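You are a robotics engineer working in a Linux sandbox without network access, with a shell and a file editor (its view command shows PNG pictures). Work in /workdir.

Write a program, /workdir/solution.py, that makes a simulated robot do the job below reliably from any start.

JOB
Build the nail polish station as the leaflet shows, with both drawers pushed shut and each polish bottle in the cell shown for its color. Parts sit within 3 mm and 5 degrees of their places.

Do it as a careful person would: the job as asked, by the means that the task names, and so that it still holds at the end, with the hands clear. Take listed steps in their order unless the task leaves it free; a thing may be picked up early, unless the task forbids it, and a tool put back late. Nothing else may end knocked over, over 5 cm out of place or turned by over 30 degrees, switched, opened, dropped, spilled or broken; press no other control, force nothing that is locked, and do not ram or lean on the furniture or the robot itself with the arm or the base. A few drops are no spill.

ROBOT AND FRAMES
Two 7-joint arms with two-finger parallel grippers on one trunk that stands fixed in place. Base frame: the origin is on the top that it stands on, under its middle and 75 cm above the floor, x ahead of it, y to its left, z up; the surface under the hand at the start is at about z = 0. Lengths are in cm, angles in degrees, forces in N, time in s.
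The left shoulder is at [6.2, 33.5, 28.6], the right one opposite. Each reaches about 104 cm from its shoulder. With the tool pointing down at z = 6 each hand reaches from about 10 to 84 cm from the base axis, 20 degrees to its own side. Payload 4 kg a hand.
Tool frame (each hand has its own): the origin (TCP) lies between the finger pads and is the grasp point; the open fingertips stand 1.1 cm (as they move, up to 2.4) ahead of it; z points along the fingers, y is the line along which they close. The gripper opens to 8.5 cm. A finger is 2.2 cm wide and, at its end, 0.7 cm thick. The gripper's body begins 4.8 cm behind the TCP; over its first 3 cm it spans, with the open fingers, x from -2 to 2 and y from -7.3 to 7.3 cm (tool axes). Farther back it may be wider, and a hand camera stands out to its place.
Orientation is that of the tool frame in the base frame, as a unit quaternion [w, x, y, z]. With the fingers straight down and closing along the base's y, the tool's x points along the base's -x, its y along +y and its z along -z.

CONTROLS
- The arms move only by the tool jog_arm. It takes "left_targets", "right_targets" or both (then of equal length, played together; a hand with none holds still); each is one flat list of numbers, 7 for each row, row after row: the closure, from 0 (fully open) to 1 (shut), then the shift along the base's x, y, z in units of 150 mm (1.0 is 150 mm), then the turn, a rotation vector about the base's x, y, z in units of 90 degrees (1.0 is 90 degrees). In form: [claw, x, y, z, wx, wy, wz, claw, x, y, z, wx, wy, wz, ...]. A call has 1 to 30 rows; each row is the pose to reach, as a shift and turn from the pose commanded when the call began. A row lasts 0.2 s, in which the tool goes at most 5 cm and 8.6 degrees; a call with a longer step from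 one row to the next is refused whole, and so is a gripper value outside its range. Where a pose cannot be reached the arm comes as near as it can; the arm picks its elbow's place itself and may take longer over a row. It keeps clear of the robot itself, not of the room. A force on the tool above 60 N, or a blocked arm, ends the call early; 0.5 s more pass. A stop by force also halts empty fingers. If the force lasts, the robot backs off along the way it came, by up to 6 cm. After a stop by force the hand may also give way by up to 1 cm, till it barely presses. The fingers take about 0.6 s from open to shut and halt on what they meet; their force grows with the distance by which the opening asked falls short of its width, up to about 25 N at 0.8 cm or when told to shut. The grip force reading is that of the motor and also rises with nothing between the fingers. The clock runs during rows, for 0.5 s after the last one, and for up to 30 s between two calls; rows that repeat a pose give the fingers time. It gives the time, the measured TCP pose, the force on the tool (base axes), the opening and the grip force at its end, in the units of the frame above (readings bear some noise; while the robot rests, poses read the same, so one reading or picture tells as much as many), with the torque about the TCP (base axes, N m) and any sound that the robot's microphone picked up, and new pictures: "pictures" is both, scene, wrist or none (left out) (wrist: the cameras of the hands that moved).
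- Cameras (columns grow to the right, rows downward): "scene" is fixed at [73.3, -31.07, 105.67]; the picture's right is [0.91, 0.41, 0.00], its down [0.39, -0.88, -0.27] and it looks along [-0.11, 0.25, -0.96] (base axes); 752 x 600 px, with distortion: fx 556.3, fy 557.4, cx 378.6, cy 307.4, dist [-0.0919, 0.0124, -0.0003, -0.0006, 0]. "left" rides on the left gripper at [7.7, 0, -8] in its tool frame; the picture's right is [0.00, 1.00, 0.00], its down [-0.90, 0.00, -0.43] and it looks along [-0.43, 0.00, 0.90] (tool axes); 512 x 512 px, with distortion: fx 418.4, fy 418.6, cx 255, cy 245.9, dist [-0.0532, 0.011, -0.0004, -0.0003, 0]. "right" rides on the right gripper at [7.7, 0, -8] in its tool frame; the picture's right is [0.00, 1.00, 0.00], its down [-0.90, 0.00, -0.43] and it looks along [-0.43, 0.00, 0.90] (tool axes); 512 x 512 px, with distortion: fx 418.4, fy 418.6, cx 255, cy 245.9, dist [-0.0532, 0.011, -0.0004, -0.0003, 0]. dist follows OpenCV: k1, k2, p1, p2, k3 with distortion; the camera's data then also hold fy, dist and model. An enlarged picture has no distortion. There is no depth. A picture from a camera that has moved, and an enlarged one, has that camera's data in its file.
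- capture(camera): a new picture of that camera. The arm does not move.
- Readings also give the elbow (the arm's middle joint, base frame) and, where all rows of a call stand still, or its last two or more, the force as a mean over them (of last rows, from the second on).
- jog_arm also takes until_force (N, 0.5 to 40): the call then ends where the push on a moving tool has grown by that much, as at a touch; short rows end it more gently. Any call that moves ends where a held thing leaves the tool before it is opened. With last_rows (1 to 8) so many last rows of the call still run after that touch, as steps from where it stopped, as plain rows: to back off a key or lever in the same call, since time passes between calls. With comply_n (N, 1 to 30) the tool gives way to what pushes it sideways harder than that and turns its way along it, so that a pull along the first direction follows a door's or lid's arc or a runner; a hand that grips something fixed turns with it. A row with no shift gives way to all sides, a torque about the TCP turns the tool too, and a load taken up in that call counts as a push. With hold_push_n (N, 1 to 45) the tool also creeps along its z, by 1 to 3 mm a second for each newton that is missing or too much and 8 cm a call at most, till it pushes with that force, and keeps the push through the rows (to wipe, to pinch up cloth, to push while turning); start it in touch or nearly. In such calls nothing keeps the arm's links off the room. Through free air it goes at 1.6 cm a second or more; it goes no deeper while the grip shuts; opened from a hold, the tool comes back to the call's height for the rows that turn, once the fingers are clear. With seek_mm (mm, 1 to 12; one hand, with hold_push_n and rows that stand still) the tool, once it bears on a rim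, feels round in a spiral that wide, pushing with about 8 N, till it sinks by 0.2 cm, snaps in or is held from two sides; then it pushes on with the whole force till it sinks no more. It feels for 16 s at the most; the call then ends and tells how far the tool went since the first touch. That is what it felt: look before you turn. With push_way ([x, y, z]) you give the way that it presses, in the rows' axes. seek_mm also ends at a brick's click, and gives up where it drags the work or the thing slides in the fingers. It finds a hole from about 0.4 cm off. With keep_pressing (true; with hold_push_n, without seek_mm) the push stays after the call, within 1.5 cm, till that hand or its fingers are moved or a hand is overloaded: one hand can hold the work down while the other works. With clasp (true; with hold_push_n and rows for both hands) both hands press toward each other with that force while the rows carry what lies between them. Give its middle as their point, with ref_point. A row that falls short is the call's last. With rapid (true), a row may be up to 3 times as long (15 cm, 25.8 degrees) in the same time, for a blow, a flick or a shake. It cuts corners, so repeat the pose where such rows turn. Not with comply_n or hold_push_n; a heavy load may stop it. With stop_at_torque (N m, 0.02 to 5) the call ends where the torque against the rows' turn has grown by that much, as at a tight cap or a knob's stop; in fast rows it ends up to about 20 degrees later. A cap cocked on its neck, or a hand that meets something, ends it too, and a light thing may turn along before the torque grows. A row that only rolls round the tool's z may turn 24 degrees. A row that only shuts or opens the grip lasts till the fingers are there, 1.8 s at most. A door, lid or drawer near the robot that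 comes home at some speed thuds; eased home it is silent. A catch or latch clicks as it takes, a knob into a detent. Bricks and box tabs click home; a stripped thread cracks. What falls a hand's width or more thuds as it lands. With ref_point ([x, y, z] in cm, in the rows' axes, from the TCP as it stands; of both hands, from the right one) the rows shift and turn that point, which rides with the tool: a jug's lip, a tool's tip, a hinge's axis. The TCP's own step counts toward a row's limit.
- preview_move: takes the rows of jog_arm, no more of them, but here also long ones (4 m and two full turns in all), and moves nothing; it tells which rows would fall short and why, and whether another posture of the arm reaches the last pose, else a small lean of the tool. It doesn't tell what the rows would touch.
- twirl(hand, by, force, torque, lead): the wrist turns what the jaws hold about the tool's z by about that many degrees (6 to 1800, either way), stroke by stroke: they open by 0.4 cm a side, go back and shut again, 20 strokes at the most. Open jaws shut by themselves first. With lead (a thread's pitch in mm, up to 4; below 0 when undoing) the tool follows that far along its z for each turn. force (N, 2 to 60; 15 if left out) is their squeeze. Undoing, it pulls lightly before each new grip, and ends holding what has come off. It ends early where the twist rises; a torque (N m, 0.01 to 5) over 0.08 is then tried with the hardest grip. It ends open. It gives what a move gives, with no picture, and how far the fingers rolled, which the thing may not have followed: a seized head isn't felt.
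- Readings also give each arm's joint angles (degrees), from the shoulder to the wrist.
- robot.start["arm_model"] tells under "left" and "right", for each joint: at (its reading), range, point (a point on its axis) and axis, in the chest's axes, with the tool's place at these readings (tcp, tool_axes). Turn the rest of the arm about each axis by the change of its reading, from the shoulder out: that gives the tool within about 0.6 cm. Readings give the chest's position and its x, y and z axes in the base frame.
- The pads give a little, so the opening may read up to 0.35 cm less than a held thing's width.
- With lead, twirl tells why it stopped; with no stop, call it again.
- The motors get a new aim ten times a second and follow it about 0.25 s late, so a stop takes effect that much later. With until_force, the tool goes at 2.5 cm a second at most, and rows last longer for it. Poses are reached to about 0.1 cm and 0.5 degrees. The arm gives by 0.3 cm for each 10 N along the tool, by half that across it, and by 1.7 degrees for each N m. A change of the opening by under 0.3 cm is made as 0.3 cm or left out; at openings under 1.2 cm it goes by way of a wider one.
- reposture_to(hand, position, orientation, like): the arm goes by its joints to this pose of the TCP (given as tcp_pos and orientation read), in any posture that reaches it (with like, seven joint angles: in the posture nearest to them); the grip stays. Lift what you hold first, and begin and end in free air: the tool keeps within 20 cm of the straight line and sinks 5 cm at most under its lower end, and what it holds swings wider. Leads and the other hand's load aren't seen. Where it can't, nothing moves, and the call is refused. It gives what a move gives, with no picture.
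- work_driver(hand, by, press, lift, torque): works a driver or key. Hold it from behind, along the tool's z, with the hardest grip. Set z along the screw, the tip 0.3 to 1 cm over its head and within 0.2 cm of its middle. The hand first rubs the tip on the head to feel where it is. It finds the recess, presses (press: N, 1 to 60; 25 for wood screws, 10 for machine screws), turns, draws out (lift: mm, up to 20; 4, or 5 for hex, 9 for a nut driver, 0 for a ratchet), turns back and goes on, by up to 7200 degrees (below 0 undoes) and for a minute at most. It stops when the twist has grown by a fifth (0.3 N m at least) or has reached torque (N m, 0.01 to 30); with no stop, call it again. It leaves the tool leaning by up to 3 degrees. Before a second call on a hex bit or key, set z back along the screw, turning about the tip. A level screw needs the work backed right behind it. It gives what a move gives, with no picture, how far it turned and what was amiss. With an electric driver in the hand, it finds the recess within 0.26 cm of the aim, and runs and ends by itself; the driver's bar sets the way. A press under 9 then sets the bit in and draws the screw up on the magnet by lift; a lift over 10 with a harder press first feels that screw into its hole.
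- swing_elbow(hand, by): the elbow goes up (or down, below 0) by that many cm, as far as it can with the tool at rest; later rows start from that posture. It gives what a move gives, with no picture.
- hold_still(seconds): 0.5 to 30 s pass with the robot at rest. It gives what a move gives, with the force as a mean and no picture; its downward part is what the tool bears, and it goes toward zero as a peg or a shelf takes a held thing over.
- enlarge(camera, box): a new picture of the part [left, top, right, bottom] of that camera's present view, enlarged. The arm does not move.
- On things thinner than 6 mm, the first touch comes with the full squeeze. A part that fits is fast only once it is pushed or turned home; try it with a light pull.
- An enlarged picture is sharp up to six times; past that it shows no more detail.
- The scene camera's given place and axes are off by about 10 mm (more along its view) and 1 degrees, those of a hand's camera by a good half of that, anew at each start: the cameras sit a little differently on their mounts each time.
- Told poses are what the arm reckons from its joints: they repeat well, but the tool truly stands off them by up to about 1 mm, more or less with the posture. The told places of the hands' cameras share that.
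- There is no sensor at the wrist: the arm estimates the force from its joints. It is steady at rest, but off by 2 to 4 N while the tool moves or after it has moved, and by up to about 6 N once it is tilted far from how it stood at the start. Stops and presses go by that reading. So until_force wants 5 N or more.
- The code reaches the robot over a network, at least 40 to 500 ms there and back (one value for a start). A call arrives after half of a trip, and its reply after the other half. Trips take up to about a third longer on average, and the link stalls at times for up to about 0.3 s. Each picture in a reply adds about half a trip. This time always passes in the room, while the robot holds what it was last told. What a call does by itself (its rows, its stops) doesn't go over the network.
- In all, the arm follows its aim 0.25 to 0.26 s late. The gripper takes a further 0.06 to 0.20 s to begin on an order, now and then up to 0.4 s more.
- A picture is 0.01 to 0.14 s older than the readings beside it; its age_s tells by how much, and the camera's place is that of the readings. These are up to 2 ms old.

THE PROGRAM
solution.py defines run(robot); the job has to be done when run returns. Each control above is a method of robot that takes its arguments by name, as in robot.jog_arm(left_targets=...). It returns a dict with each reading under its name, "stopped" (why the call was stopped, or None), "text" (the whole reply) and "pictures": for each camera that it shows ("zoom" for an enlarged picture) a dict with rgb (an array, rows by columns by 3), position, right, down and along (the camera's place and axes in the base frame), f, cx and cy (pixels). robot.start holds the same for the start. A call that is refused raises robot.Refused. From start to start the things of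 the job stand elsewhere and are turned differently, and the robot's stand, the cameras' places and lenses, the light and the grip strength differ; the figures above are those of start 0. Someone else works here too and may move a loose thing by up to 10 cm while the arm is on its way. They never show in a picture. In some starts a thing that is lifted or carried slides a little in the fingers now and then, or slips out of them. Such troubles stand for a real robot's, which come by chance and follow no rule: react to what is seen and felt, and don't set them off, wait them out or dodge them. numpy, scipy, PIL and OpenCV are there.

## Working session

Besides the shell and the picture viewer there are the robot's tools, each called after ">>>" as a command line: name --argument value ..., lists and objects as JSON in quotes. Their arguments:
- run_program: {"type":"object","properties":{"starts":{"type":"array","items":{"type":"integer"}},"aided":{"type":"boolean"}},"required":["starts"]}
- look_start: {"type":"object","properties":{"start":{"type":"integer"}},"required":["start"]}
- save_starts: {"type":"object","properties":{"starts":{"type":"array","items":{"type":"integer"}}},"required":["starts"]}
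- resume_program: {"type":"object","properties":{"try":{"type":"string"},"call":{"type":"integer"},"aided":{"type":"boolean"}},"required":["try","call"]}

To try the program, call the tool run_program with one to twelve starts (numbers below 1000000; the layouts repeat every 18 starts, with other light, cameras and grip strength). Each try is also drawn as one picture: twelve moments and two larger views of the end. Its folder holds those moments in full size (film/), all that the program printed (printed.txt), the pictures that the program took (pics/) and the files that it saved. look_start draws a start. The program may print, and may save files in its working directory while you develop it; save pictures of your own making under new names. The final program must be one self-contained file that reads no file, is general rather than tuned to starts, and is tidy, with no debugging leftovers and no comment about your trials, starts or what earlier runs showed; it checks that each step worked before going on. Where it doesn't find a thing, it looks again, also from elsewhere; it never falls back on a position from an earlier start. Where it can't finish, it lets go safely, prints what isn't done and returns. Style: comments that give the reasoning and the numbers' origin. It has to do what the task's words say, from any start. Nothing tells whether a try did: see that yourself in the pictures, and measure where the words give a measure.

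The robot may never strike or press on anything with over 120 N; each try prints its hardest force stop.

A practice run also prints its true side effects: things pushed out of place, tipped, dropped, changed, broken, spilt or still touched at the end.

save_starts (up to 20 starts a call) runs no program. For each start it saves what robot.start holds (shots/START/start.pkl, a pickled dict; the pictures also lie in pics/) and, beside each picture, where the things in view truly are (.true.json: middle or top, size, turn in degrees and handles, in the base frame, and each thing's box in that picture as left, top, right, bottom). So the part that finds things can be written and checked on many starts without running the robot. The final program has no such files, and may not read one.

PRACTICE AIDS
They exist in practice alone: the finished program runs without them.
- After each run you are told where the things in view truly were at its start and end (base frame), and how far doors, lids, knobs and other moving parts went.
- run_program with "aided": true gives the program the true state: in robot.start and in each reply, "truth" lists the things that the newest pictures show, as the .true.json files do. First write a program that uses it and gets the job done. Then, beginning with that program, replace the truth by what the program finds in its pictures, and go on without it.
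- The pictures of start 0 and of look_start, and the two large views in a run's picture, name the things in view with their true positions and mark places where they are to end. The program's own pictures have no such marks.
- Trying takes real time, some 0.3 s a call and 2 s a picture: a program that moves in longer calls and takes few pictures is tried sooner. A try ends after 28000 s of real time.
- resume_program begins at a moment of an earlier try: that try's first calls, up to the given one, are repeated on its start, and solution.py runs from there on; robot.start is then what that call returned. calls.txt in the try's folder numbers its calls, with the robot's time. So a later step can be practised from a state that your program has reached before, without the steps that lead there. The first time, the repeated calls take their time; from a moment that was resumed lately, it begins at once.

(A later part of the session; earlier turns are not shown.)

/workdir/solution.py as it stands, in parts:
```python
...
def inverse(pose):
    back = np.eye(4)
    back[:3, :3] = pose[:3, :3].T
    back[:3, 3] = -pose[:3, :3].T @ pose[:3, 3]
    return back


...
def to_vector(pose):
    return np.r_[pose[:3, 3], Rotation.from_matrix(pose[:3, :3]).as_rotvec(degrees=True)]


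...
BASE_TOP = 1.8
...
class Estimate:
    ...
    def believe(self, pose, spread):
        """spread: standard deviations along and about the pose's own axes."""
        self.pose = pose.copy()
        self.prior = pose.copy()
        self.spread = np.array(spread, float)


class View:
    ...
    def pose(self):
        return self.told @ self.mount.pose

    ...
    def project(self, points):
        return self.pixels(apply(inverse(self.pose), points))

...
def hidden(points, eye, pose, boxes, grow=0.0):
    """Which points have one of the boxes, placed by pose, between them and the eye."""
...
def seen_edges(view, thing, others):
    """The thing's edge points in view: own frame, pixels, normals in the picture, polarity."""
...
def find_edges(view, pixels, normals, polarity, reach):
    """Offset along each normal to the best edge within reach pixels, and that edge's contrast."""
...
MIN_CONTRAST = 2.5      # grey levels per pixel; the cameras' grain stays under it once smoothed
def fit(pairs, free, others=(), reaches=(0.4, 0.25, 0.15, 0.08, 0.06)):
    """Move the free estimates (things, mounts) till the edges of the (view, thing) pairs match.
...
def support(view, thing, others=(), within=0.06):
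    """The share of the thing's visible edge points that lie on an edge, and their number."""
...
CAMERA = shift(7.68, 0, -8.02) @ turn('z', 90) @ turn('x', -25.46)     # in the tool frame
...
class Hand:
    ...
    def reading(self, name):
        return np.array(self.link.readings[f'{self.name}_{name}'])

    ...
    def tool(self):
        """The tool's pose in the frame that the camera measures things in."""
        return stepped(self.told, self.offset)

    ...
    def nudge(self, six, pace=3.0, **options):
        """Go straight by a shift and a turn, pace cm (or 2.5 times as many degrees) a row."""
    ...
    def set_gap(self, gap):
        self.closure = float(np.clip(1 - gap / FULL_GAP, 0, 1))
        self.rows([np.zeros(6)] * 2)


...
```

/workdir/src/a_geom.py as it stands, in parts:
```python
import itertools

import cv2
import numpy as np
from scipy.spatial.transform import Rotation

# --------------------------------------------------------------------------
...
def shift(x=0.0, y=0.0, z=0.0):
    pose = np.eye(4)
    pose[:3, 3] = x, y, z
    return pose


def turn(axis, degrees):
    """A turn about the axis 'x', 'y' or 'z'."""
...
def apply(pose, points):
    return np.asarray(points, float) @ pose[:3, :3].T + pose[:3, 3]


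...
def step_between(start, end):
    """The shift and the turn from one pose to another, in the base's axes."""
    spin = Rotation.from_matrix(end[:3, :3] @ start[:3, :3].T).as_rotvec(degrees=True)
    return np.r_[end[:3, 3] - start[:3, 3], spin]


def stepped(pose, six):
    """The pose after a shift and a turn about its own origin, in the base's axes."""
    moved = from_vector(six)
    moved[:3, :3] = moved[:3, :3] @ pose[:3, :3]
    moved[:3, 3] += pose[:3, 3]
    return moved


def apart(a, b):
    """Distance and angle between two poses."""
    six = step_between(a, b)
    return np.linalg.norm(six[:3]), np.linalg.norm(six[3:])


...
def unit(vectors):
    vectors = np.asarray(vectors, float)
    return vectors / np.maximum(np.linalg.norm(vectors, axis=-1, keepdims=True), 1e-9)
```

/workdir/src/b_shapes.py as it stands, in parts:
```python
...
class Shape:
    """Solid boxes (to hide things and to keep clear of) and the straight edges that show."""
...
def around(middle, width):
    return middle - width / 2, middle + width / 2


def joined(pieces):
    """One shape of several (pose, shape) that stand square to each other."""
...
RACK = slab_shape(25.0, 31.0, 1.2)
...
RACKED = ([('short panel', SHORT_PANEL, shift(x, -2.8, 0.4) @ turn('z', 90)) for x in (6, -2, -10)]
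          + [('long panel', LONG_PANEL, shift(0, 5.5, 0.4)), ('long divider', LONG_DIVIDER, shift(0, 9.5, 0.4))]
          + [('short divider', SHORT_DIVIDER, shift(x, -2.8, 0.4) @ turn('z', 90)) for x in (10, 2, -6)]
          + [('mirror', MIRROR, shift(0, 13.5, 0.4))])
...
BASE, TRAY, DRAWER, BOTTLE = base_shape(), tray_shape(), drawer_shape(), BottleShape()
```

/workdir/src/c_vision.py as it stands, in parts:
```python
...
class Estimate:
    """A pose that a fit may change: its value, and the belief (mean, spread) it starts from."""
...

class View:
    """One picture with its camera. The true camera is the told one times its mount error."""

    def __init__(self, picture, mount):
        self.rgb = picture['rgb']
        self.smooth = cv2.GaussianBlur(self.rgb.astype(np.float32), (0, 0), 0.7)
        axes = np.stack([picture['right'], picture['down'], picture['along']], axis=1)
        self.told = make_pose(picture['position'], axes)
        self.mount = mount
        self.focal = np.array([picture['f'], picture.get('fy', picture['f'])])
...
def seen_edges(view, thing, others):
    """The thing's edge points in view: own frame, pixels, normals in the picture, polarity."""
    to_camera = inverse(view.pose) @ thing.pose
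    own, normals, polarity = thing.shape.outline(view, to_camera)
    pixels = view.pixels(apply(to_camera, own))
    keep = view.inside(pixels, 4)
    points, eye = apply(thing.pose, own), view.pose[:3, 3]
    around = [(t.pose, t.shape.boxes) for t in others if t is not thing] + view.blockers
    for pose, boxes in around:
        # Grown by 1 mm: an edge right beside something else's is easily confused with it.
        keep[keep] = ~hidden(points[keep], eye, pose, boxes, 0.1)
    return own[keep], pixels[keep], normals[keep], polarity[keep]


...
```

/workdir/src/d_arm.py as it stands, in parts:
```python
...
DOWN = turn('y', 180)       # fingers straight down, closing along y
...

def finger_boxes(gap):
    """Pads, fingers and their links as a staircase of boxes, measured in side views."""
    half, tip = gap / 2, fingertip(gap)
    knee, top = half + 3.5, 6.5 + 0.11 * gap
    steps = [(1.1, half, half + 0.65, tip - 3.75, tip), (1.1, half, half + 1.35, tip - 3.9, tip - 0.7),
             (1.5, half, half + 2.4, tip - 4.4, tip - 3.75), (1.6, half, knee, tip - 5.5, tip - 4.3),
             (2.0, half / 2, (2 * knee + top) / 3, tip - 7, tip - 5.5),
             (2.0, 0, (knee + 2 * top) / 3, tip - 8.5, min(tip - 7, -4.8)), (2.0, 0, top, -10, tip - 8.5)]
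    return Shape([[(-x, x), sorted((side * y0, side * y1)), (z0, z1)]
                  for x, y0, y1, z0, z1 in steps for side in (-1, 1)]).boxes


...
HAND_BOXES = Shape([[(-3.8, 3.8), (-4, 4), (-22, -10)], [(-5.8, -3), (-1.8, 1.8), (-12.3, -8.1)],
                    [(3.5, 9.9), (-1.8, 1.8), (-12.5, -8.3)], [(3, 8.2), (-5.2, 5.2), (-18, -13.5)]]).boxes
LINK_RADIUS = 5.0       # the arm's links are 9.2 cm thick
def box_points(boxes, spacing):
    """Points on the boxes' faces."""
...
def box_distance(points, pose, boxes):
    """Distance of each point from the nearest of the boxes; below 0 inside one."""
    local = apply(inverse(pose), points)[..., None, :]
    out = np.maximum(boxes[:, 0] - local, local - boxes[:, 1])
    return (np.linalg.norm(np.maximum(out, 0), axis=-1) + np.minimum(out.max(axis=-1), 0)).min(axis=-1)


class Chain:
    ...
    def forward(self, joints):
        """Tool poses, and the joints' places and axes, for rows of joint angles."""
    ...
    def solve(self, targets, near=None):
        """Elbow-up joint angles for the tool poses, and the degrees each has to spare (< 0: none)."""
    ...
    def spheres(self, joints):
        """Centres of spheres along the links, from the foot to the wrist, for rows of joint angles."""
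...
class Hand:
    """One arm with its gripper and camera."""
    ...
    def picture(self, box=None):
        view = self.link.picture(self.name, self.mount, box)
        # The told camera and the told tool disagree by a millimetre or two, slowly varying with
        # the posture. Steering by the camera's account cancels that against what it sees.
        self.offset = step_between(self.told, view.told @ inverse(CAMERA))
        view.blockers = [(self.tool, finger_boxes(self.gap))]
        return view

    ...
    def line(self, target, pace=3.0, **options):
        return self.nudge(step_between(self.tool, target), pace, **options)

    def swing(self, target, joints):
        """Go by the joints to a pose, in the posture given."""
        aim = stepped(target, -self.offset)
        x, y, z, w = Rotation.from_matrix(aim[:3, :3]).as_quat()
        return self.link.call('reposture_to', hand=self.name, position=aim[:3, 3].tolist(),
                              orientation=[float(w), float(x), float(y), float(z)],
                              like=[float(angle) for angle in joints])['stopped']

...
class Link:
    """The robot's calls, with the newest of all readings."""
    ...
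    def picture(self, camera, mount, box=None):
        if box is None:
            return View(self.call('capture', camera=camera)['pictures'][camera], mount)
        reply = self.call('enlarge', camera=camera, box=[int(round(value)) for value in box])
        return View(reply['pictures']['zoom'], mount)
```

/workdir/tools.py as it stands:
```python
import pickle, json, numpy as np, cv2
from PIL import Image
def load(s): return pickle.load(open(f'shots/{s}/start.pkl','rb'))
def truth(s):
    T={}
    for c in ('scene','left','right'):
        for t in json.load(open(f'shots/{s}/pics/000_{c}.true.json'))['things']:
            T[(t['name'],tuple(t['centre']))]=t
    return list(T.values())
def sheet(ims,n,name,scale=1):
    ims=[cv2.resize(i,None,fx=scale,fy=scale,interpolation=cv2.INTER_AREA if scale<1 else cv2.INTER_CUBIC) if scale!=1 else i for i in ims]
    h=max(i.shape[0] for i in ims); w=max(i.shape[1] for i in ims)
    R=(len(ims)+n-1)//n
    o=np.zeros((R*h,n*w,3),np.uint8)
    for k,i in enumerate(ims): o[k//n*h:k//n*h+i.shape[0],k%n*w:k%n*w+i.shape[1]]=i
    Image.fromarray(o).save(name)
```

```bash
cd /workdir; python - <<'EOF'
import re
p='src/c_vision.py'; s=open(p).read()
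s=s.replace('''class View:
''','''class Thing(Estimate):
    """Something on the table."""

    def __init__(self, name, shape, pose, spread=(1, 1, 0.1, 0.3, 0.3, 3)):
        super().__init__(pose, spread)
        self.name, self.shape = name, shape
        self.placed = False

    @property
    def middle(self):
        return apply(self.pose, (self.shape.boxes[:, 0].min(axis=0) + self.shape.boxes[:, 1].max(axis=0)) / 2)

    @property
    def radius(self):
        return np.linalg.norm(np.ptp(self.shape.boxes.reshape(-1, 3), axis=0)) / 2


class View:
''')
s=s.replace("    around = [(t.pose","    screens = [(t.pose").replace("for pose, boxes in around:","for pose, boxes in screens:")
open(p,'w').write(s)
p='src/d_arm.py'; s=open(p).read()
s=s.replace('''        view = self.link.picture(self.name, self.mount, box)
''','''        # Each posture bends the arm a little differently, so each picture has its own copy of the mount.
        view = self.link.picture(self.name, Estimate(self.mount.pose, [0.15] * 3 + [0.2] * 3), box)
''')
s=s.replace('''def finger_boxes(gap):''','''@functools.lru_cache
def finger_boxes(gap):''').replace("finger_boxes(self.gap))]","finger_boxes(round(self.gap, 1)))]")
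open(p,'w').write(s)
p='src/a_geom.py'; s=open(p).read()
s=s.replace("import itertools\n","import functools\nimport itertools\n").replace("from scipy.spatial.transform import Rotation\n","from scipy.spatial.distance import cdist\nfrom scipy.spatial.transform import Rotation\n")
s=s.replace('''def apart(a, b):''','''def raised(pose, by):
    return shift(0, 0, by) @ pose


def between(start, end, spacing):
    """Poses along the straight way from one pose to another, both included."""
    six = step_between(start, end)
    count = int(max(np.linalg.norm(six[:3]), np.linalg.norm(six[3:]) / 4) / spacing) + 2
    return np.array([stepped(start, share * six) for share in np.linspace(0, 1, count)])


def apart(a, b):''')
open(p,'w').write(s)
EOF
cat > src/e_room.py <<'EOF'
# --------------------------------------------------------------------------
# Keeping clear: of the things on the table, and of the other arm.
# --------------------------------------------------------------------------

class Trouble(Exception):
    """A step didn't go as planned. The message says how."""


@functools.lru_cache
def hand_points(gap, spacing):
    """Points on the hand, and the extra room that each wants: the body more than the fingers."""
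    points = np.r_[box_points(finger_boxes(gap), spacing), box_points(HAND_BOXES, 2.5 * spacing)]
    return points, np.interp(points[:, 2], (-9, -3), (0.6, 0.0))


class Body:
    """An arm with its hand and load, in one posture or in a row of them, as points with radii."""

    def __init__(self, hand, joints, tools=None, gap=None, load=None):
        joints = np.atleast_2d(joints)
        self.tools = hand.chain.forward(joints)[0] if tools is None else np.reshape(tools, (-1, 4, 4))
        self.links = hand.chain.spheres(joints)
        self.gap = round(hand.gap if gap is None else gap, 1)
        self.load = load    # (shape, its pose in the tool frame)

    def points(self, spacing, first_link=0):
        own, radii = hand_points(self.gap, spacing)
        if self.load:
            carried = apply(self.load[1], box_points(self.load[0].boxes, 1.5 * spacing))
            own, radii = np.r_[own, carried], np.r_[radii, np.zeros(len(carried))]
        placed = own @ self.tools[:, :3, :3].transpose(0, 2, 1) + self.tools[:, None, :3, 3]
        links = self.links[:, first_link:]
        radii = np.r_[radii, np.full(links.shape[1], LINK_RADIUS + 1)]
        return np.concatenate([placed, links], axis=1).reshape(-1, 3), np.tile(radii, len(links))

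    def from_things(self, things, spacing=0.6):
        """The least room to the table and to the things, in cm; anything over 4 counts as 4."""
        points, radii = self.points(spacing, first_link=8)      # past the shoulder, which stays put
        least = min(4.0, (points[:, 2] - radii).min())
        for thing in things:
            near = np.linalg.norm(points - thing.middle, axis=1) < thing.radius + radii + least
            if near.any():
                least = min(least, (box_distance(points[near], thing.pose, thing.shape.boxes) - radii[near]).min())
        return least

    def from_body(self, other):
        (mine, my_radii), (theirs, their_radii) = self.points(4.0), other.points(4.0)
        return (cdist(mine, theirs) - my_radii[:, None] - their_radii).min()


ARMS_APART = 3.0    # cm between the two arms' models; the robot stops an arm that comes too near
SPARE = 4.0         # degrees to keep from a joint's limit


class Room:
    """The things on the table and the two hands, which it moves about without touching anything."""

    def __init__(self, robot):
        self.link = Link(robot)
        self.hands = [Hand(self.link, name) for name in ('left', 'right')]
        post = Shape([[around(0, 11), around(0, 11), (0, 32)]])
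        self.things = [Thing('mast', Shape([[around(0, 13), around(0, 13), (0, 110)]]), np.eye(4))]
        self.things += [Thing('arm foot', post, shift(*hand.chain.shoulder[:2])) for hand in self.hands]

    def other(self, hand):
        return self.hands[hand is self.hands[0]]

    def body(self, hand, joints=None, tools=None):
        """The arm as it is now, or with its present opening and load in other postures."""
        load = hand.held and (hand.held.shape, hand.in_hand)
        return Body(hand, hand.joints if joints is None else joints, tools, load=load)

    def standing(self, *but):
        """The things that no hand holds."""
        return [thing for thing in self.things
                if thing not in but and all(hand.held is not thing for hand in self.hands)]

    def route(self, hand, target):
        """A clear way to target: straight up, over by the joints, straight down. None if there is none."""
        here, things, other = hand.tool, self.standing(), self.body(self.other(hand))
        (last,), (spare,) = hand.chain.solve(target)
        if spare < 0:
            return None

        def leg(low, joints, height):
            """The top of the climb from a pose, drawn in toward the shoulder as reach demands."""
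            if height <= low[2, 3]:
                return low, joints
            inward = unit(hand.chain.shoulder[:2] - low[:2, 3])
            for drawn in (0, 6, 12, -8):
                poses = between(low, shift(*drawn * inward, height - low[2, 3]) @ low, 2.5)
                path, spares = hand.chain.solve(poses, joints)
                body = self.body(hand, path[1:], poses[1:])
                if spares[1:].min() > 0 and body.from_things(things, 1.2) > 0.3 and body.from_body(other) > 1:
                    return poses[-1], path[-1]
            return None, None

        for height in (0, 14, 20, 26, 33, 40, 48):
            (out, first), (over, second) = leg(here, hand.joints, height), leg(target, last, height)
            if out is None or over is None:
                continue
            count = int(np.abs(second - first).max() / 3) + 2
            path = first + np.linspace(0, 1, count)[:, None] * (second - first)
            body = self.body(hand, path)
            if body.from_body(other) > 1.5 and body.from_things(things, 1.5) > 2.0:
                return out, over, second
        return None

    def travel(self, hand, target):
        """Take the hand to a pose in free air. The other arm makes way if it has to."""
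        way = self.route(hand, target)
        other = self.other(hand)
        if way is None and not other.held and not self.parked(other):
            self.park(other)
            way = self.route(hand, target)
        if way is None:
            raise Trouble(f'there is no clear way for the {hand.name} hand')
        out, over, joints = way
        stopped = None
        if apart(hand.tool, out)[0] > 0.5:
            stopped = hand.line(out)
        try:
            stopped = stopped or hand.swing(over, joints)
        except self.link.robot.Refused as refusal:
            stopped = str(refusal)
        if not stopped and apart(over, target)[0] > 0.1:
            stopped = hand.line(target)
        if hand.held:
            hand.held.pose = hand.tool @ hand.in_hand
        if stopped:
            raise Trouble(f'the {hand.name} arm was stopped: {stopped}')

    @staticmethod
    def rest(hand):
        """Beside its own shoulder, where the arm hides nothing of the table from the scene camera."""
        return shift(26, 46 * hand.side, 38) @ turn('z', 180) @ DOWN

    def parked(self, hand):
        return apart(hand.tool, self.rest(hand))[0] < 3

    def park(self, hand):
        if not self.parked(hand):
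            self.travel(hand, self.rest(hand))


EOF
python - <<'EOF'
from dev import *
import time
class R: start=load(0)
room=Room(R); h=room.hands[1]
print(h.chain.limits.T, h.chain.wrist_back, len(hand_points(2.0,0.6)[0]),len(hand_points(2.0,1.5)[0]),len(hand_points(2.0,4.)[0]))
t=time.time(); w=room.route(h,shift(51,-3,15)@DOWN); print(time.time()-t,w and w[2])
t=time.time(); w=room.route(room.hands[0],room.rest(room.hands[0])); print(time.time()-t,w and w[2])
EOF
```

```text
[[-175. -126. -175.    2. -175. -117. -175.]
 [ 175.  126.  175.  145.  175.  117.  175.]] 30.950014539576554 3154 648 176
0.43026018142700195 None
0.030391454696655273 [-33.356 -10.34   -0.03  102.198  -0.002  88.141  33.353]
```

```bash
cd /workdir; python - <<'EOF'
from dev import *
L=pickle.load(open('runs/004_start0/log.pkl','rb'))
for e in L[:4]+L[12:14]: print({k:(v if k!='pic' else (v['rgb'].shape,v['f'])) for k,v in e.items() if k in('cam','box','pic')})
L=pickle.load(open('runs/006_start0/log.pkl','rb'))
for e in L[:2]: print({k:(v if k!='pic' else (v['rgb'].shape,v['f'])) for k,v in e.items() if k in('cam','box','pic')})
print(L[8]['st'].keys())
EOF
head -30 runs/006_start0/calls.txt | cut -c1-150
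```

```text
{'cam': 'left', 'pic': ((512, 512, 3), 418.4)}
{'cam': 'left', 'pic': ((512, 512, 3), 402.7)}
{'cam': 'left', 'pic': ((512, 512, 3), 418.4)}
{'cam': 'left', 'pic': ((512, 512, 3), 402.7)}
{'cam': 'left', 'pic': ((512, 512, 3), 418.4)}
{'cam': 'left', 'pic': ((512, 512, 3), 418.4)}
{'cam': 'scene', 'box': None, 'pic': ((600, 752, 3), 556.3)}
{'cam': 'scene', 'box': [0, 0, 300, 240], 'pic': ((599, 752, 3), 1269.8)}
dict_keys(['stopped', 'time_s', 'left_tcp_pos', 'left_orientation', 'left_wrist_force', 'left_torque', 'left_finger_gap', 'left_grasp_force', 'left_joint angles', 'left_elbow', 'right_tcp_pos', 'right_orientation', 'right_wrist_force', 'right_torque', 'right_finger_gap', 'right_grasp_force', 'right_joint angles', 'right_elbow', 'chest position', 'chest axes', 'truth', 'arm_model', 'taken', '2.28 times; it has an f, cx and cy of its own', '2.36 times; it has an f, cx and cy of its own', '2.39 times; it has an f, cx and cy of its own', '2.47 times; it has an f, cx and cy of its own'])
1 6.2 s reposture_to
2 15.7 s reposture_to
3 15.8 s capture
4 16.1 s enlarge
5 16.2 s enlarge
6 16.4 s enlarge
7 16.7 s enlarge
8 16.9 s enlarge
9 17.0 s enlarge
10 22.2 s reposture_to
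11 22.3 s capture
12 27.2 s reposture_to
13 27.4 s capture
14 32.0 s reposture_to
15 32.2 s capture
16 37.0 s reposture_to
17 37.1 s capture
18 45.6 s reposture_to
19 53.9 s reposture_to
20 54.0 s capture
21 58.9 s reposture_to
22 59.0 s capture
23 63.7 s reposture_to
24 63.8 s capture
25 68.8 s reposture_to
26 68.9 s capture
27 74.1 s reposture_to
```

```bash
cd /workdir; cat > src/f_look.py <<'EOF'
# --------------------------------------------------------------------------
# Aiming the hands' cameras.
# --------------------------------------------------------------------------

def camera_on(point, azimuth, elevation, distance, roll=0):
    """The tool pose whose camera looks down at point, heading along azimuth."""
    camera = (turn('z', azimuth) @ turn('y', elevation - 90) @ turn('z', roll)
              @ turn('y', 25.46) @ DOWN @ CAMERA)
    # The point is to show a little above the picture's middle, clear of the fingers.
    camera[:3, 3] = point - distance * camera[:3, :3] @ unit((0, -0.1, 1))
    return camera @ inverse(CAMERA)


def frame_on(view, points, most=4.0):
    """The square box of a view's pixels that holds the points, for an enlarged picture."""
    pixels = np.clip(view.project(points), 0, view.size)
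    low, high = pixels.min(axis=0), pixels.max(axis=0)
    side = np.clip(1.15 * (high - low).max() + 16, view.size.min() / most, view.size.min())
    corner = np.clip((low + high - side) / 2, 0, view.size - side)
    return [*corner, *(corner + side)]


class Looker(Room):
    """A room in which the cameras can be brought to bear."""

    def viewpoints(self, hand, points, elevations, distances, busy=None, merit=None, ignore=()):
        """Tool poses from which the hand's camera sees the points, the best first.

        busy is the other arm in the postures that it will take meanwhile.
        merit rates a camera's place beyond what it sees of the points.
        """
        centre = (points.min(axis=0) + points.max(axis=0)) / 2
        poses = np.array([camera_on(centre, azimuth, elevation, distance, roll)
                          for azimuth in range(0, 360, 20) for elevation in elevations
                          for distance in distances for roll in (0, 90, 180, 270)])
        joints, spare = hand.chain.solve(poses)
        screens = [(thing.pose, thing.shape.boxes) for thing in self.standing(*ignore)]
        if busy:
            screens += [(busy.tools[-1], np.r_[finger_boxes(busy.gap), HAND_BOXES])]
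        scores, seen = np.full(len(poses), -np.inf), {}
        for i in np.flatnonzero(spare > SPARE):
            eye = (poses[i] @ CAMERA)[:3, 3]
            if i // 4 not in seen:      # the four rolls share one place
                seen[i // 4] = 1 - np.any([hidden(points, eye, *screen) for screen in screens], axis=0).mean()
            scores[i] = (seen[i // 4] + (merit(eye) if merit else 0) + min(spare[i], 20) / 200
                         - np.abs(joints[i] - hand.joints).max() / 1000)
        for i in np.argsort(-scores)[:np.isfinite(scores).sum()]:
            body = self.body(hand, joints[i], poses[i])
            if (not busy or body.from_body(busy) > ARMS_APART) and body.from_things(self.standing(), 1.5) > 3:
                yield poses[i]

    def close_up(self, hand, points):
        """A plain picture and one enlarged on the points."""
        plain = hand.picture()
        box = frame_on(plain, points)
        if box[2] - box[0] > 0.8 * plain.size[0]:
            return [plain]
        large = hand.picture(box)
        large.mount = plain.mount
        return [plain, large]

    def calibrate(self, hand, base):
        """Find how the camera sits on its mount, from views of the base from four sides."""
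        centre, views = apply(base.pose, (0, 0, BASE_TOP)), []
        heading = np.degrees(np.arctan2(*(centre - hand.chain.shoulder)[1::-1]))
        for side in (60, 140, 220, 300):
            self.travel(hand, camera_on(centre, heading + side, 65, 28))
            views.append(hand.picture())
            views[-1].mount = hand.mount
        base.believe(base.pose, (1, 1, 0.1, 0.3, 0.3, 2))
        fit([(view, base) for view in views], [base, hand.mount], self.things, (1.5, 1, 0.6, 0.4, 0.25, 0.15, 0.08, 0.06))
        return min(support(view, base, self.things)[0] for view in views)


EOF
cat > devtail.py <<'EOF'
# ---- development only ----
import pickle, time, os
np.set_printoptions(precision=2,suppress=True,linewidth=150)
CALLS=[0]; LOG=[]
_call=Link.call
def _counted(self,name,**k):
    r=_call(self,name,**k); CALLS[0]+=1; return r
Link.call=_counted
def _ls(self): return {k:(v if k!='readings' else {a:b for a,b in v.items() if a!='pictures'}) for k,v in self.__dict__.items() if k!='robot'}
Link.__getstate__=_ls
import io
class _P(pickle.Pickler):
    def reducer_override(self,o):
        if type(o).__name__ in globals() and globals()[type(o).__name__] is type(o) and type(o).__module__==Shape.__module__ and not isinstance(o,BaseException):
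            st=o.__getstate__() if type(o) is Link else dict(o.__dict__)
            if type(o) is View: st.pop('smooth',None)
            if isinstance(o,Shape):
                for n,v in globals().items():
                    if v is o: return (eval,(n,))
            return (eval,('object.__new__(%s)'%type(o).__name__,),st)
        return NotImplemented
def dump(o,name):
    with open(name,'wb') as f: _P(f).dump(o)
class _U(pickle.Unpickler):
    def find_class(self,m,n):
        if n=='eval': return lambda s: eval(s,globals())
        return super().find_class(m,n)
def undump(name):
    with open(name,'rb') as f: return _U(f).load()
def wake(v):
    if not hasattr(v,'smooth'): v.smooth=cv2.GaussianBlur(v.rgb.astype(np.float32),(0,0),0.7)
    return v
def checkpoint(job,label=''):
    dump((job,CALLS[0]),'ck_%d.pkl'%CALLS[0]); print('ck',CALLS[0],label,'t=%.0f'%job.link.readings['time_s'])
def resume(robot,path):
    job,CALLS[0]=undump(path); job.link.robot=robot; job.link.readings.update(robot.start); return job
def overlay(view,things,others=(),scale=1):
    wake(view)
    im=cv2.resize(view.rgb,None,fx=scale,fy=scale,interpolation=cv2.INTER_CUBIC) if scale!=1 else view.rgb.copy()
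    for t in things:
        own,px,n,pol=seen_edges(view,t,others)
        if len(own)<1: continue
        off,c=find_edges(view,px,n,pol,3)
        for p,o,cc in zip(px,off,c):
            col=(0,255,0) if abs(o)<1.5 and cc>MIN_CONTRAST else (255,0,0)
            cv2.circle(im,tuple(np.round(((p+.5)*scale-.5)*16).astype(int).tolist()),12,col,-1,cv2.LINE_AA,4)
    return im
def strip(ims,name,n=4):
    h=max(i.shape[0] for i in ims); w=max(i.shape[1] for i in ims); n=min(n,len(ims))
    o=np.zeros(((len(ims)+n-1)//n*h,n*w,3),np.uint8)
    for k,i in enumerate(ims): o[k//n*h:k//n*h+i.shape[0],k%n*w:k%n*w+i.shape[1]]=i
    cv2.imwrite(name,o[...,::-1])
def true_pose(t):
    return shift(t['centre'][0],t['centre'][1],t['foot_top_z'][0])@turn('z',t['yaw'])
EOF
cat > exp.py <<'EOF'
def run(robot):
    job=Looker(robot); L,R=job.hands; tr=robot.start['truth']
    g=lambda n:[t for t in tr if t['name']==n]
    base=Thing('base',BASE,true_pose(g('station base')[0])); job.things.append(base); job.base=base
    rack=Thing('rack',RACK,shift(49,-33,0)@turn('z',90)); job.things.append(rack); job.rack=rack
    job.plates=[Thing(n,s,rack.pose@p) for n,s,p in RACKED]; job.things+=job.plates
    job.things+=[Thing('tray',TRAY,true_pose(g('bamboo tray')[0]))]+[Thing('drawer',DRAWER,true_pose(t)@shift(0,.7,0)) for t in g('small drawer')]+[Thing('bottle',BOTTLE,true_pose(t)) for t in g('polish bottle')]
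    job.things.append(Thing('leaflet',Shape([[(-22,22),(-1,30),(-1,1)]]),rack.pose@shift(26,22,1)@turn('x',56)))
    for h in job.hands:
        print(job.calibrate(h,base),to_vector(h.mount.pose),to_vector(base.pose))
        if h is L: job.park(h)
    checkpoint(job,'calibrated')
    p=job.plates[0]
    grip=shift(0,0,5.4+0.2)@turn('z',180)@DOWN
    R.set_gap(2.2)
    job.travel(R,raised(p.pose@grip,8))
    v=R.picture(); full=Thing('r',joined([(np.eye(4),RACK)]+[(q,s) for n,s,q in RACKED]),rack.pose,(.5,.5,.1,.3,.3,1))
    fit([(v,full)],[full],[]); print(to_vector(inverse(rack.pose)@full.pose),support(v,full))
    rack.pose=full.pose
    for t,(n,s,q) in zip(job.plates,RACKED): t.believe(rack.pose@q,(.1,.1,.05,1,.3,.5))
    fit([(v,p)],[p],job.things,(.15,.08,.06)); print(to_vector(inverse(p.prior)@p.pose),support(v,p,job.things))
    ims=[overlay(v,[rack]+job.plates,job.things)]
    print(R.line(p.pose@grip,1.5,until_force=10)); R.set_gap(0); print(R.gap,R.reading('wrist_force'))
    R.held=p; R.in_hand=inverse(R.tool)@p.pose
    for k in range(3): print(R.nudge([0,0,.5],.5),R.reading('wrist_force'))
    R.nudge([0,0,6],2); p.believe(R.tool@R.in_hand,(.2,.1,.2,1,2,1))
    v=R.picture(); p.believe(R.tool@R.in_hand,(.2,.1,.2,1,2,1)); fit([(v,p)],[p],job.things,(.25,.15,.08,.06)); print(to_vector(inverse(p.prior)@p.pose),p.doubt,support(v,p,job.things))
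    ims+=[overlay(v,[p],job.things)]
    goal=base.pose@shift(0,.15,.8)@turn('z',90)
    goal=min([goal,goal@turn('z',180)],key=lambda G:apart(G,p.pose)[1])
    job.travel(R,raised(goal,4)@inverse(R.in_hand)); R.line(raised(goal,1.7)@inverse(R.in_hand),1.5); p.pose=R.tool@R.in_hand
    pts=apply(goal,[(x,y,z) for x in(-4.5,-2,2,4.5) for y in(-.5,.5) for z in(1.05,2,4)])
    t=time.time(); pose=next(job.viewpoints(L,pts,(35,50),(26,34),job.body(R),lambda eye:.3*abs(unit(apply(inverse(goal),eye)[:2])[1]))); print(time.time()-t,to_vector(pose))
    job.travel(L,pose)
    checkpoint(job,'hover')
    job.goal=goal
    for k in range(2):
        V=job.close_up(R,pts)+job.close_up(L,pts)
        p.believe(R.tool@R.in_hand,(.2,.1,.2,1,2,1)); base.believe(base.pose,(.3,.3,.15,.3,.3,1))
        fit([(v,t) for v in V for t in (p,base)],[p,base,V[-1].mount],job.things)
        print(to_vector(inverse(p.prior)@p.pose),to_vector(inverse(base.prior)@base.pose),to_vector(inverse(V[-1].mount.prior)@V[-1].mount.pose))
        print([np.round(support(v,t,job.things),2) for v in V for t in (p,base)])
        R.in_hand=inverse(R.tool)@p.pose
        goal=base.pose@shift(0,.15,.8)@turn('z',90); goal=min([goal,goal@turn('z',180)],key=lambda G:apart(G,p.pose)[1])
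        print('off',to_vector(inverse(goal)@p.pose))
        if k==0: ims+=[overlay(v,[p,base],job.things) for v in V]
        R.line(raised(goal,1.3)@inverse(R.in_hand),1)
    checkpoint(job,'aligned')
    for k in range(12):
        s=R.nudge([0,0,-.2],.2,until_force=12); p.pose=R.tool@R.in_hand
        print(k,s,to_vector(inverse(base.pose)@p.pose)[:3],R.reading('wrist_force'))
        if s: break
    ims+=[overlay(v,[p,base],job.things) for v in job.close_up(L,pts)[-1:]]
    strip(ims,'o.png')
    checkpoint(job,'down')
EOF
cat > mk.sh <<'EOF'
#!/bin/sh
# mk.sh [extra files]: development build
cd /workdir; cat src/[a-z]_*.py devtail.py "$@" > solution.py
EOF
chmod +x mk.sh; ./mk.sh exp.py
```

```text
(no output)
```

>>> run_program --starts '[0]' --aided true

```text
start 0: the program ran to its end; ended at 122 s after 72 calls; force stops 0; side effects: side panel is still touched; picture: runs/007_start0/film.png
truly, at the start (base frame, cm): station base middle [51.5, -2.4, 0.9], turned -82.0 degrees; short panel middle [51.8, -43.0, 3.1], turned 90.0 degrees; short panel middle [51.8, -35.0, 3.1], turned 90.0 degrees; short panel middle [51.8, -27.0, 3.1], turned 90.0 degrees; long panel middle [43.5, -33.0, 3.1], turned 90.0 degrees; bamboo tray middle [38.2, 23.0, 2.8], turned 90.0 degrees; small drawer middle [51.7, 17.0, 2.7], turned 90.0 degrees; small drawer middle [53.0, 36.7, 2.6], turned 6.0 degrees; long divider middle [39.5, -33.0, 1.9], turned 90.0 degrees; short divider middle [51.8, -39.0, 1.9], turned 90.0 degrees; short divider middle [51.8, -31.0, 1.9], turned 90.0 degrees; short divider middle [51.8, -23.0, 1.9], turned 90.0 degrees; polish bottle middle [61.1, -27.3, 4.8], turned -125.0 degrees; polish bottle middle [61.5, 32.0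, 4.4], turned 90.0 degrees; polish bottle middle [61.5, 20.0, 4.4], turned 90.0 degrees; polish bottle middle [52.8, -49.7, 3.6], turned -80.0 degrees
truly, at the end (base frame, cm): station base middle [51.5, -2.4, 0.9], turned -82.0 degrees; short panel middle [51.8, -43.0, 3.1], turned 90.0 degrees; short panel middle [51.8, -35.0, 3.1], turned 90.0 degrees; short panel middle [51.6, -2.3, 3.5], turned 98.0 degrees; long panel middle [43.5, -33.0, 3.1], turned 90.0 degrees; bamboo tray middle [38.2, 23.0, 2.8], turned 90.0 degrees; small drawer middle [51.7, 17.0, 2.7], turned 90.0 degrees; small drawer middle [53.0, 36.7, 2.6], turned 6.0 degrees; long divider middle [39.5, -33.0, 1.9], turned 90.0 degrees; short divider middle [51.8, -39.0, 1.9], turned 90.0 degrees; short divider middle [51.8, -31.0, 1.9], turned 90.0 degrees; short divider middle [51.8, -23.0, 1.9], turned 90.0 degrees; polish bottle middle [61.1, -27.3, 4.8], turned -125.0 degrees; polish bottle middle [61.5, 32.0, 4.4], turned 90.0 degrees; polish bottle middle [61.5, 20.0, 4.4], turned 90.0 degrees; polish bottle middle [52.8, -49.7, 3.6], turned -80.0 degrees
0.9889589905362776 [ 0.43  0.64  0.93 -0.57 -0.41 -0.68] [ 51.44  -2.6    0.01   0.08  -0.08 -81.09]
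0.9751552795031055 [0.02 0.67 0.65 0.26 0.17 0.17] [ 51.54  -2.37   0.03   0.09  -0.04 -81.76]
ck 33 calibrated t=79
[ 0.04 -0.08  0.08 -0.07 -0.04 -0.16] (0.9298831385642737, 599)
[-0.04 -0.04 -0.01 -0.49 -0.05 -0.1 ] (1.0, 116)
None
0.6 [-0.6 -1.   2.5]
None [-1.1  0.3  0.8]
None [-0.5  1.3 -0.3]
None [-2.   0.1 -0.6]
[-0.01  0.01 -0.01  0.35 -0.66 -0.16] [0.05 0.04 0.07 0.26 0.88 0.41] (0.972972972972973, 74)
0.11088109016418457 [ 49.05  12.56  22.34  99.8  118.94 -26.31]
ck 48 hover t=108
[-0.03 -0.02 -0.15  0.38 -0.1   0.29] [ 0.01  0.01  0.06 -0.24  0.04  0.08] [ 0.22 -0.07 -0.19  0.08 -0.13  0.35]
[array([ 0.93, 75.  ]), array([  1., 249.]), array([ 0.96, 74.  ]), array([1., 8.]), array([  0.55, 153.  ]), array([  0.95, 521.  ]), array([  0.47, 153.  ]), array([  0.87, 230.  ])]
off [-0.06 -0.06  1.5   0.57 -0.05 -0.24]
[-0.02  0.03 -0.4   0.02  0.16 -0.39] [ 0.02 -0.02 -0.01 -0.04  0.02  0.04] [ 0.21 -0.04 -0.16  0.12 -0.13  0.3 ]
[array([ 0.97, 70.  ]), array([  1., 218.]), array([ 0.99, 69.  ]), array([0., 0.]), array([  0.75, 116.  ]), array([  0.92, 545.  ]), array([  0.85, 116.  ]), array([  0.83, 254.  ])]
off [ 0.01  0.04  0.91  0.12 -0.01 -0.18]
ck 58 aligned t=112
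0 None [-0.1   0.13  1.94] [-0.5 -0.9 -0.5]
1 None [-0.07  0.15  1.7 ] [-0.8 -0.3  1.5]
2 None [-0.04  0.15  1.68] [-1.8 -0.9  4.1]
3 None [-0.07  0.15  1.32] [-1.2 -0.4  1.1]
4 None [-0.06  0.17  1.06] [-1.   0.8  2.3]
5 None [-0.02  0.14  0.86] [-1.1  0.2  1. ]
6 None [-0.03  0.14  0.82] [-2.  -0.7  3.5]
7 None [-0.04  0.15  0.82] [-3.1 -1.   6.8]
8 None [-0.05  0.16  0.81] [-4.  -1.9  9.7]
9 None [-0.06  0.16  0.81] [-5.5 -2.8 14. ]
10 None [-0.06  0.17  0.81] [-6.4 -3.6 17.7]
11 None [-0.06  0.24  0.66] [-4.6 -1.9 16.7]
ck 72 down t=122
```

```bash
cd /workdir; ls runs/007_start0
```

```text
calls.txt
ck_33.pkl
ck_48.pkl
ck_58.pkl
ck_72.pkl
film
film.png
o.png
pics
printed.txt
solution.py
```

View /workdir/runs/007_start0/o.png

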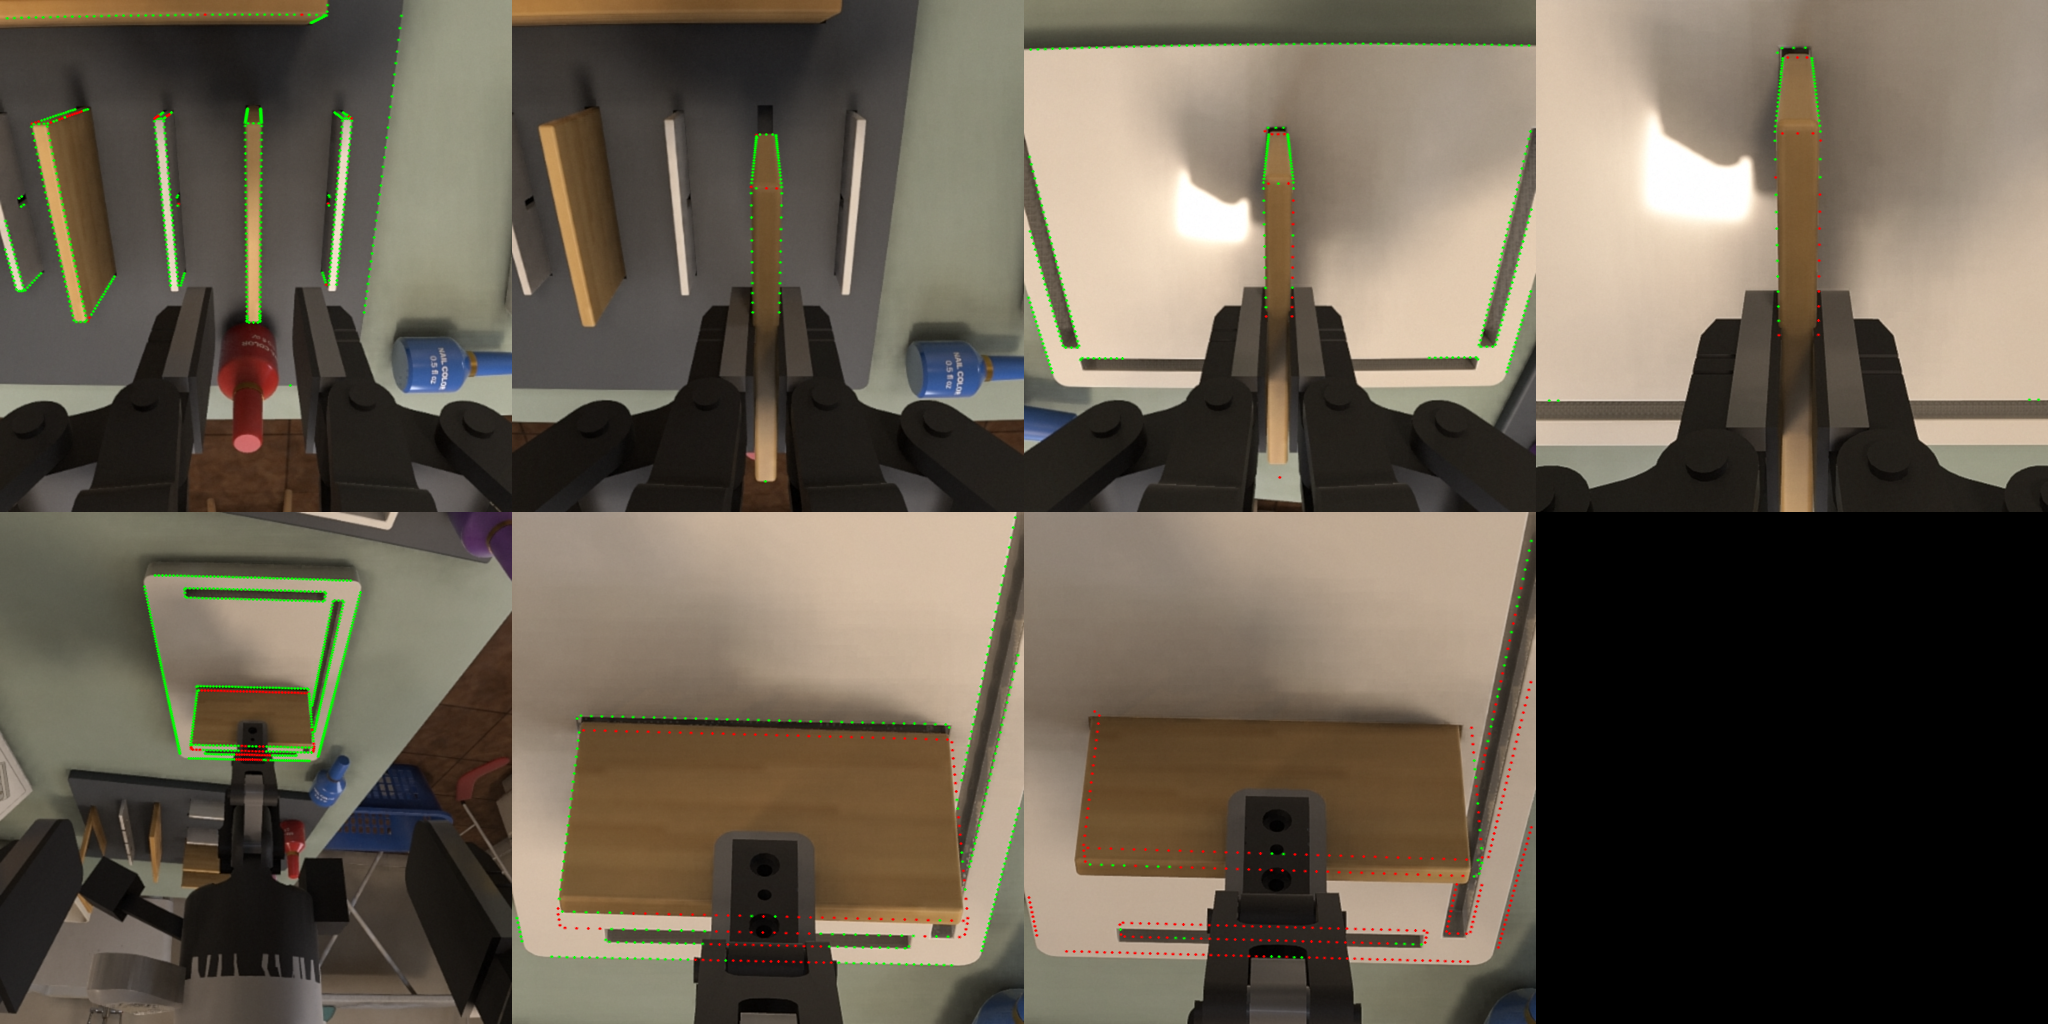

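```bash
cd /workdir; cat > exp.py <<'EOF'
def run(robot):
    job=resume(robot,'/workdir/runs/007_start0/ck_72.pkl'); L,R=job.hands; base=job.base; p=job.plates[0]
    ims=[]
    pts=apply(job.goal,[(x,y,z) for x in(-4.5,-2,2,4.5) for y in(-.5,.5) for z in(1.05,2,4)])
    for k in range(6):
        R.nudge([0,0,.4],.4); print(k,to_vector(inverse(base.pose)@R.tool@R.in_hand)[:3],R.reading('wrist_force'))
    def look():
        V=job.close_up(R,pts)+job.close_up(L,pts)
        for i in range(2):
            p.believe(R.tool@R.in_hand,(.2,.1,.2,1,2,1)); base.believe(base.pose,(.3,.3,.15,.3,.3,1))
            fit([(v,t) for v in V for t in (p,base)],[p,base,V[-1].mount],job.things)
            R.in_hand=inverse(R.tool)@p.pose
        goal=base.pose@shift(0,.15,.8)@turn('z',90); goal=min([goal,goal@turn('z',180)],key=lambda G:apart(G,p.pose)[1])
        return goal,V
    for off in [(0,0),(0,.1),(0,.17),(0,.25),(0,-.1),(0,-.17),(.1,0),(.2,0),(-.1,0),(-.2,0),(0,0)]:
        goal,V=look()
        R.line(raised(goal@shift(*off),1.25)@inverse(R.in_hand),1)
        goal,V=look(); o=to_vector(inverse(goal)@p.pose); b0=base.pose.copy()
        s=R.nudge([0,0,-1.2],.3,until_force=8); z=to_vector(inverse(goal)@R.tool@R.in_hand)[:3]; f=R.reading('wrist_force')
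        if off==(0,0) and ims: break
        R.line(raised(goal,1.5)@inverse(R.in_hand),1)
        goal,V=look()
        print(off,o,s and s[:30],z,f,'base',to_vector(inverse(b0)@base.pose)[[0,1,5]])
        if not ims: ims+=[overlay(v,[p,base],job.things) for v in V[1::2]]
    R.set_gap(2); R.held=None; R.nudge([0,0,6]); p.believe(goal,(.2,.1,.2,3,2,1))
    V=job.close_up(R,pts)+job.close_up(L,pts)
    fit([(v,t) for v in V for t in (p,base)],[p,base,V[-1].mount],job.things); print(to_vector(inverse(base.pose)@p.pose@turn('z',90)))
    ims+=[overlay(v,[p,base],job.things) for v in V[1::2]]
    strip(ims,'o.png')
EOF
./mk.sh exp.py
```

```text
(no output)
```

>>> resume_program --try "007_start0" --call 72

```text
start 0: the program ran to its end; ended at 203 s after 172 calls; force stops 0; side effects: none; picture: runs/008_start0/film.png
truly, at the start (base frame, cm): station base middle [51.5, -2.4, 0.9], turned -82.0 degrees; short panel middle [51.8, -43.0, 3.1], turned 90.0 degrees; short panel middle [51.8, -35.0, 3.1], turned 90.0 degrees; short panel middle [51.8, -27.0, 3.1], turned 90.0 degrees; long panel middle [43.5, -33.0, 3.1], turned 90.0 degrees; bamboo tray middle [38.2, 23.0, 2.8], turned 90.0 degrees; small drawer middle [51.7, 17.0, 2.7], turned 90.0 degrees; small drawer middle [53.0, 36.7, 2.6], turned 6.0 degrees; long divider middle [39.5, -33.0, 1.9], turned 90.0 degrees; short divider middle [51.8, -39.0, 1.9], turned 90.0 degrees; short divider middle [51.8, -31.0, 1.9], turned 90.0 degrees; short divider middle [51.8, -23.0, 1.9], turned 90.0 degrees; polish bottle middle [61.1, -27.3, 4.8], turned -125.0 degrees; polish bottle middle [61.5, 32.0, 4.4], turned 90.0 degrees; polish bottle middle [61.5, 20.0, 4.4], turned 90.0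 degrees; polish bottle middle [52.8, -49.7, 3.6], turned -80.0 degrees
truly, at the end (base frame, cm): station base middle [51.5, -2.4, 0.9], turned -81.0 degrees; short panel middle [51.8, -43.0, 3.1], turned 90.0 degrees; short panel middle [51.8, -35.0, 3.1], turned 90.0 degrees; short panel middle [51.6, -2.4, 3.5], turned 99.0 degrees; long panel middle [43.5, -33.0, 3.1], turned 90.0 degrees; bamboo tray middle [38.2, 23.0, 2.8], turned 90.0 degrees; small drawer middle [51.7, 17.0, 2.7], turned 90.0 degrees; small drawer middle [53.0, 36.7, 2.6], turned 6.0 degrees; long divider middle [39.5, -33.0, 1.9], turned 90.0 degrees; short divider middle [51.8, -39.0, 1.9], turned 90.0 degrees; short divider middle [51.8, -31.0, 1.9], turned 90.0 degrees; short divider middle [51.8, -23.0, 1.9], turned 90.0 degrees; polish bottle middle [61.1, -27.3, 4.8], turned -125.0 degrees; polish bottle middle [61.5, 32.0, 4.4], turned 90.0 degrees; polish bottle middle [61.5, 20.0, 4.4], turned 90.0 degrees; polish bottle middle [52.8, -49.7, 3.6], turned -80.0 degrees
0 [-0.08  0.25  0.67] [-2.6 -0.5  9.7]
1 [-0.06  0.23  0.67] [-1.1  0.6  4.1]
2 [-0.01  0.16  0.82] [ 0.1  1.2 -0.3]
3 [-0.04  0.18  1.31] [-1.4 -0.2  0.1]
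4 [-0.01  0.15  1.7 ] [-0.3 -1.  -1.6]
5 [-0.02  0.21  2.11] [-0.4 -0.1 -0.7]
(0, 0) [ 0.03 -0.13  1.11 -0.61  0.2   0.22] None [ 0.03 -0.02 -0.08] [-1.5  0.1  1.2] base [-0.   -0.01 -0.05]
(0, 0.1) [-0.02  0.13  1.46  0.72 -0.36 -0.12] None [0.02 0.11 0.19] [-0.2  2.   0.5] base [-0.01  0.    0.02]
(0, 0.17) [ 0.08  0.26  0.97  0.34 -0.98 -0.2 ] stopped in row 4 (right hand): [0.04 0.19 0.69] [-0.1 -0.9  0.6] base [ 0.01  0.01 -0.04]
(0, 0.25) [-0.    0.36  1.24  0.79 -0.29 -0.31] stopped in row 3 (right hand): [0.07 0.37 0.93] [-0.1 -0.5  0.4] base [ 0.05  0.02 -0.  ]
(0, -0.1) [-0.04 -0.3   1.26 -1.83  0.93  0.92] stopped in row 4 (right hand): [-0.07 -0.35  0.97] [-1.2 -0.4  0.8] base [ 0.01  0.05 -0.04]
(0, -0.17) [-0.01 -0.3   1.27 -1.39  0.51  0.54] None [-0.03 -0.2   0.02] [-1.4 -2.4  2.2] base [ 0.03  0.02 -0.04]
(0.1, 0) [ 0.11  0.05  1.27  1.01 -0.22 -0.73] None [0.02 0.15 0.13] [ 1.2 -0.9  2.1] base [ 0.01 -0.    0.06]
(0.2, 0) [0.23 0.   1.25 0.82 0.15 0.61] stopped in row 4 (right hand): [ 0.18 -0.01  0.96] [-1.6  1.4  1.6] base [-0.    0.03  0.01]
(-0.1, 0) [-0.09  0.02  1.36 -0.61 -0.27 -0.11] stopped in row 4 (right hand): [-0.07  0.04  0.91] [0.4 0.1 0. ] base [ 0.02  0.04 -0.  ]
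(-0.2, 0) [-0.24 -0.12  1.22 -1.04  0.81  0.25] stopped in row 4 (right hand): [-0.17 -0.14  0.9 ] [-2.1  0.4  2.8] base [-0.   -0.03  0.02]
[-0.01  0.15  0.78  0.09  0.08  0.02]
```

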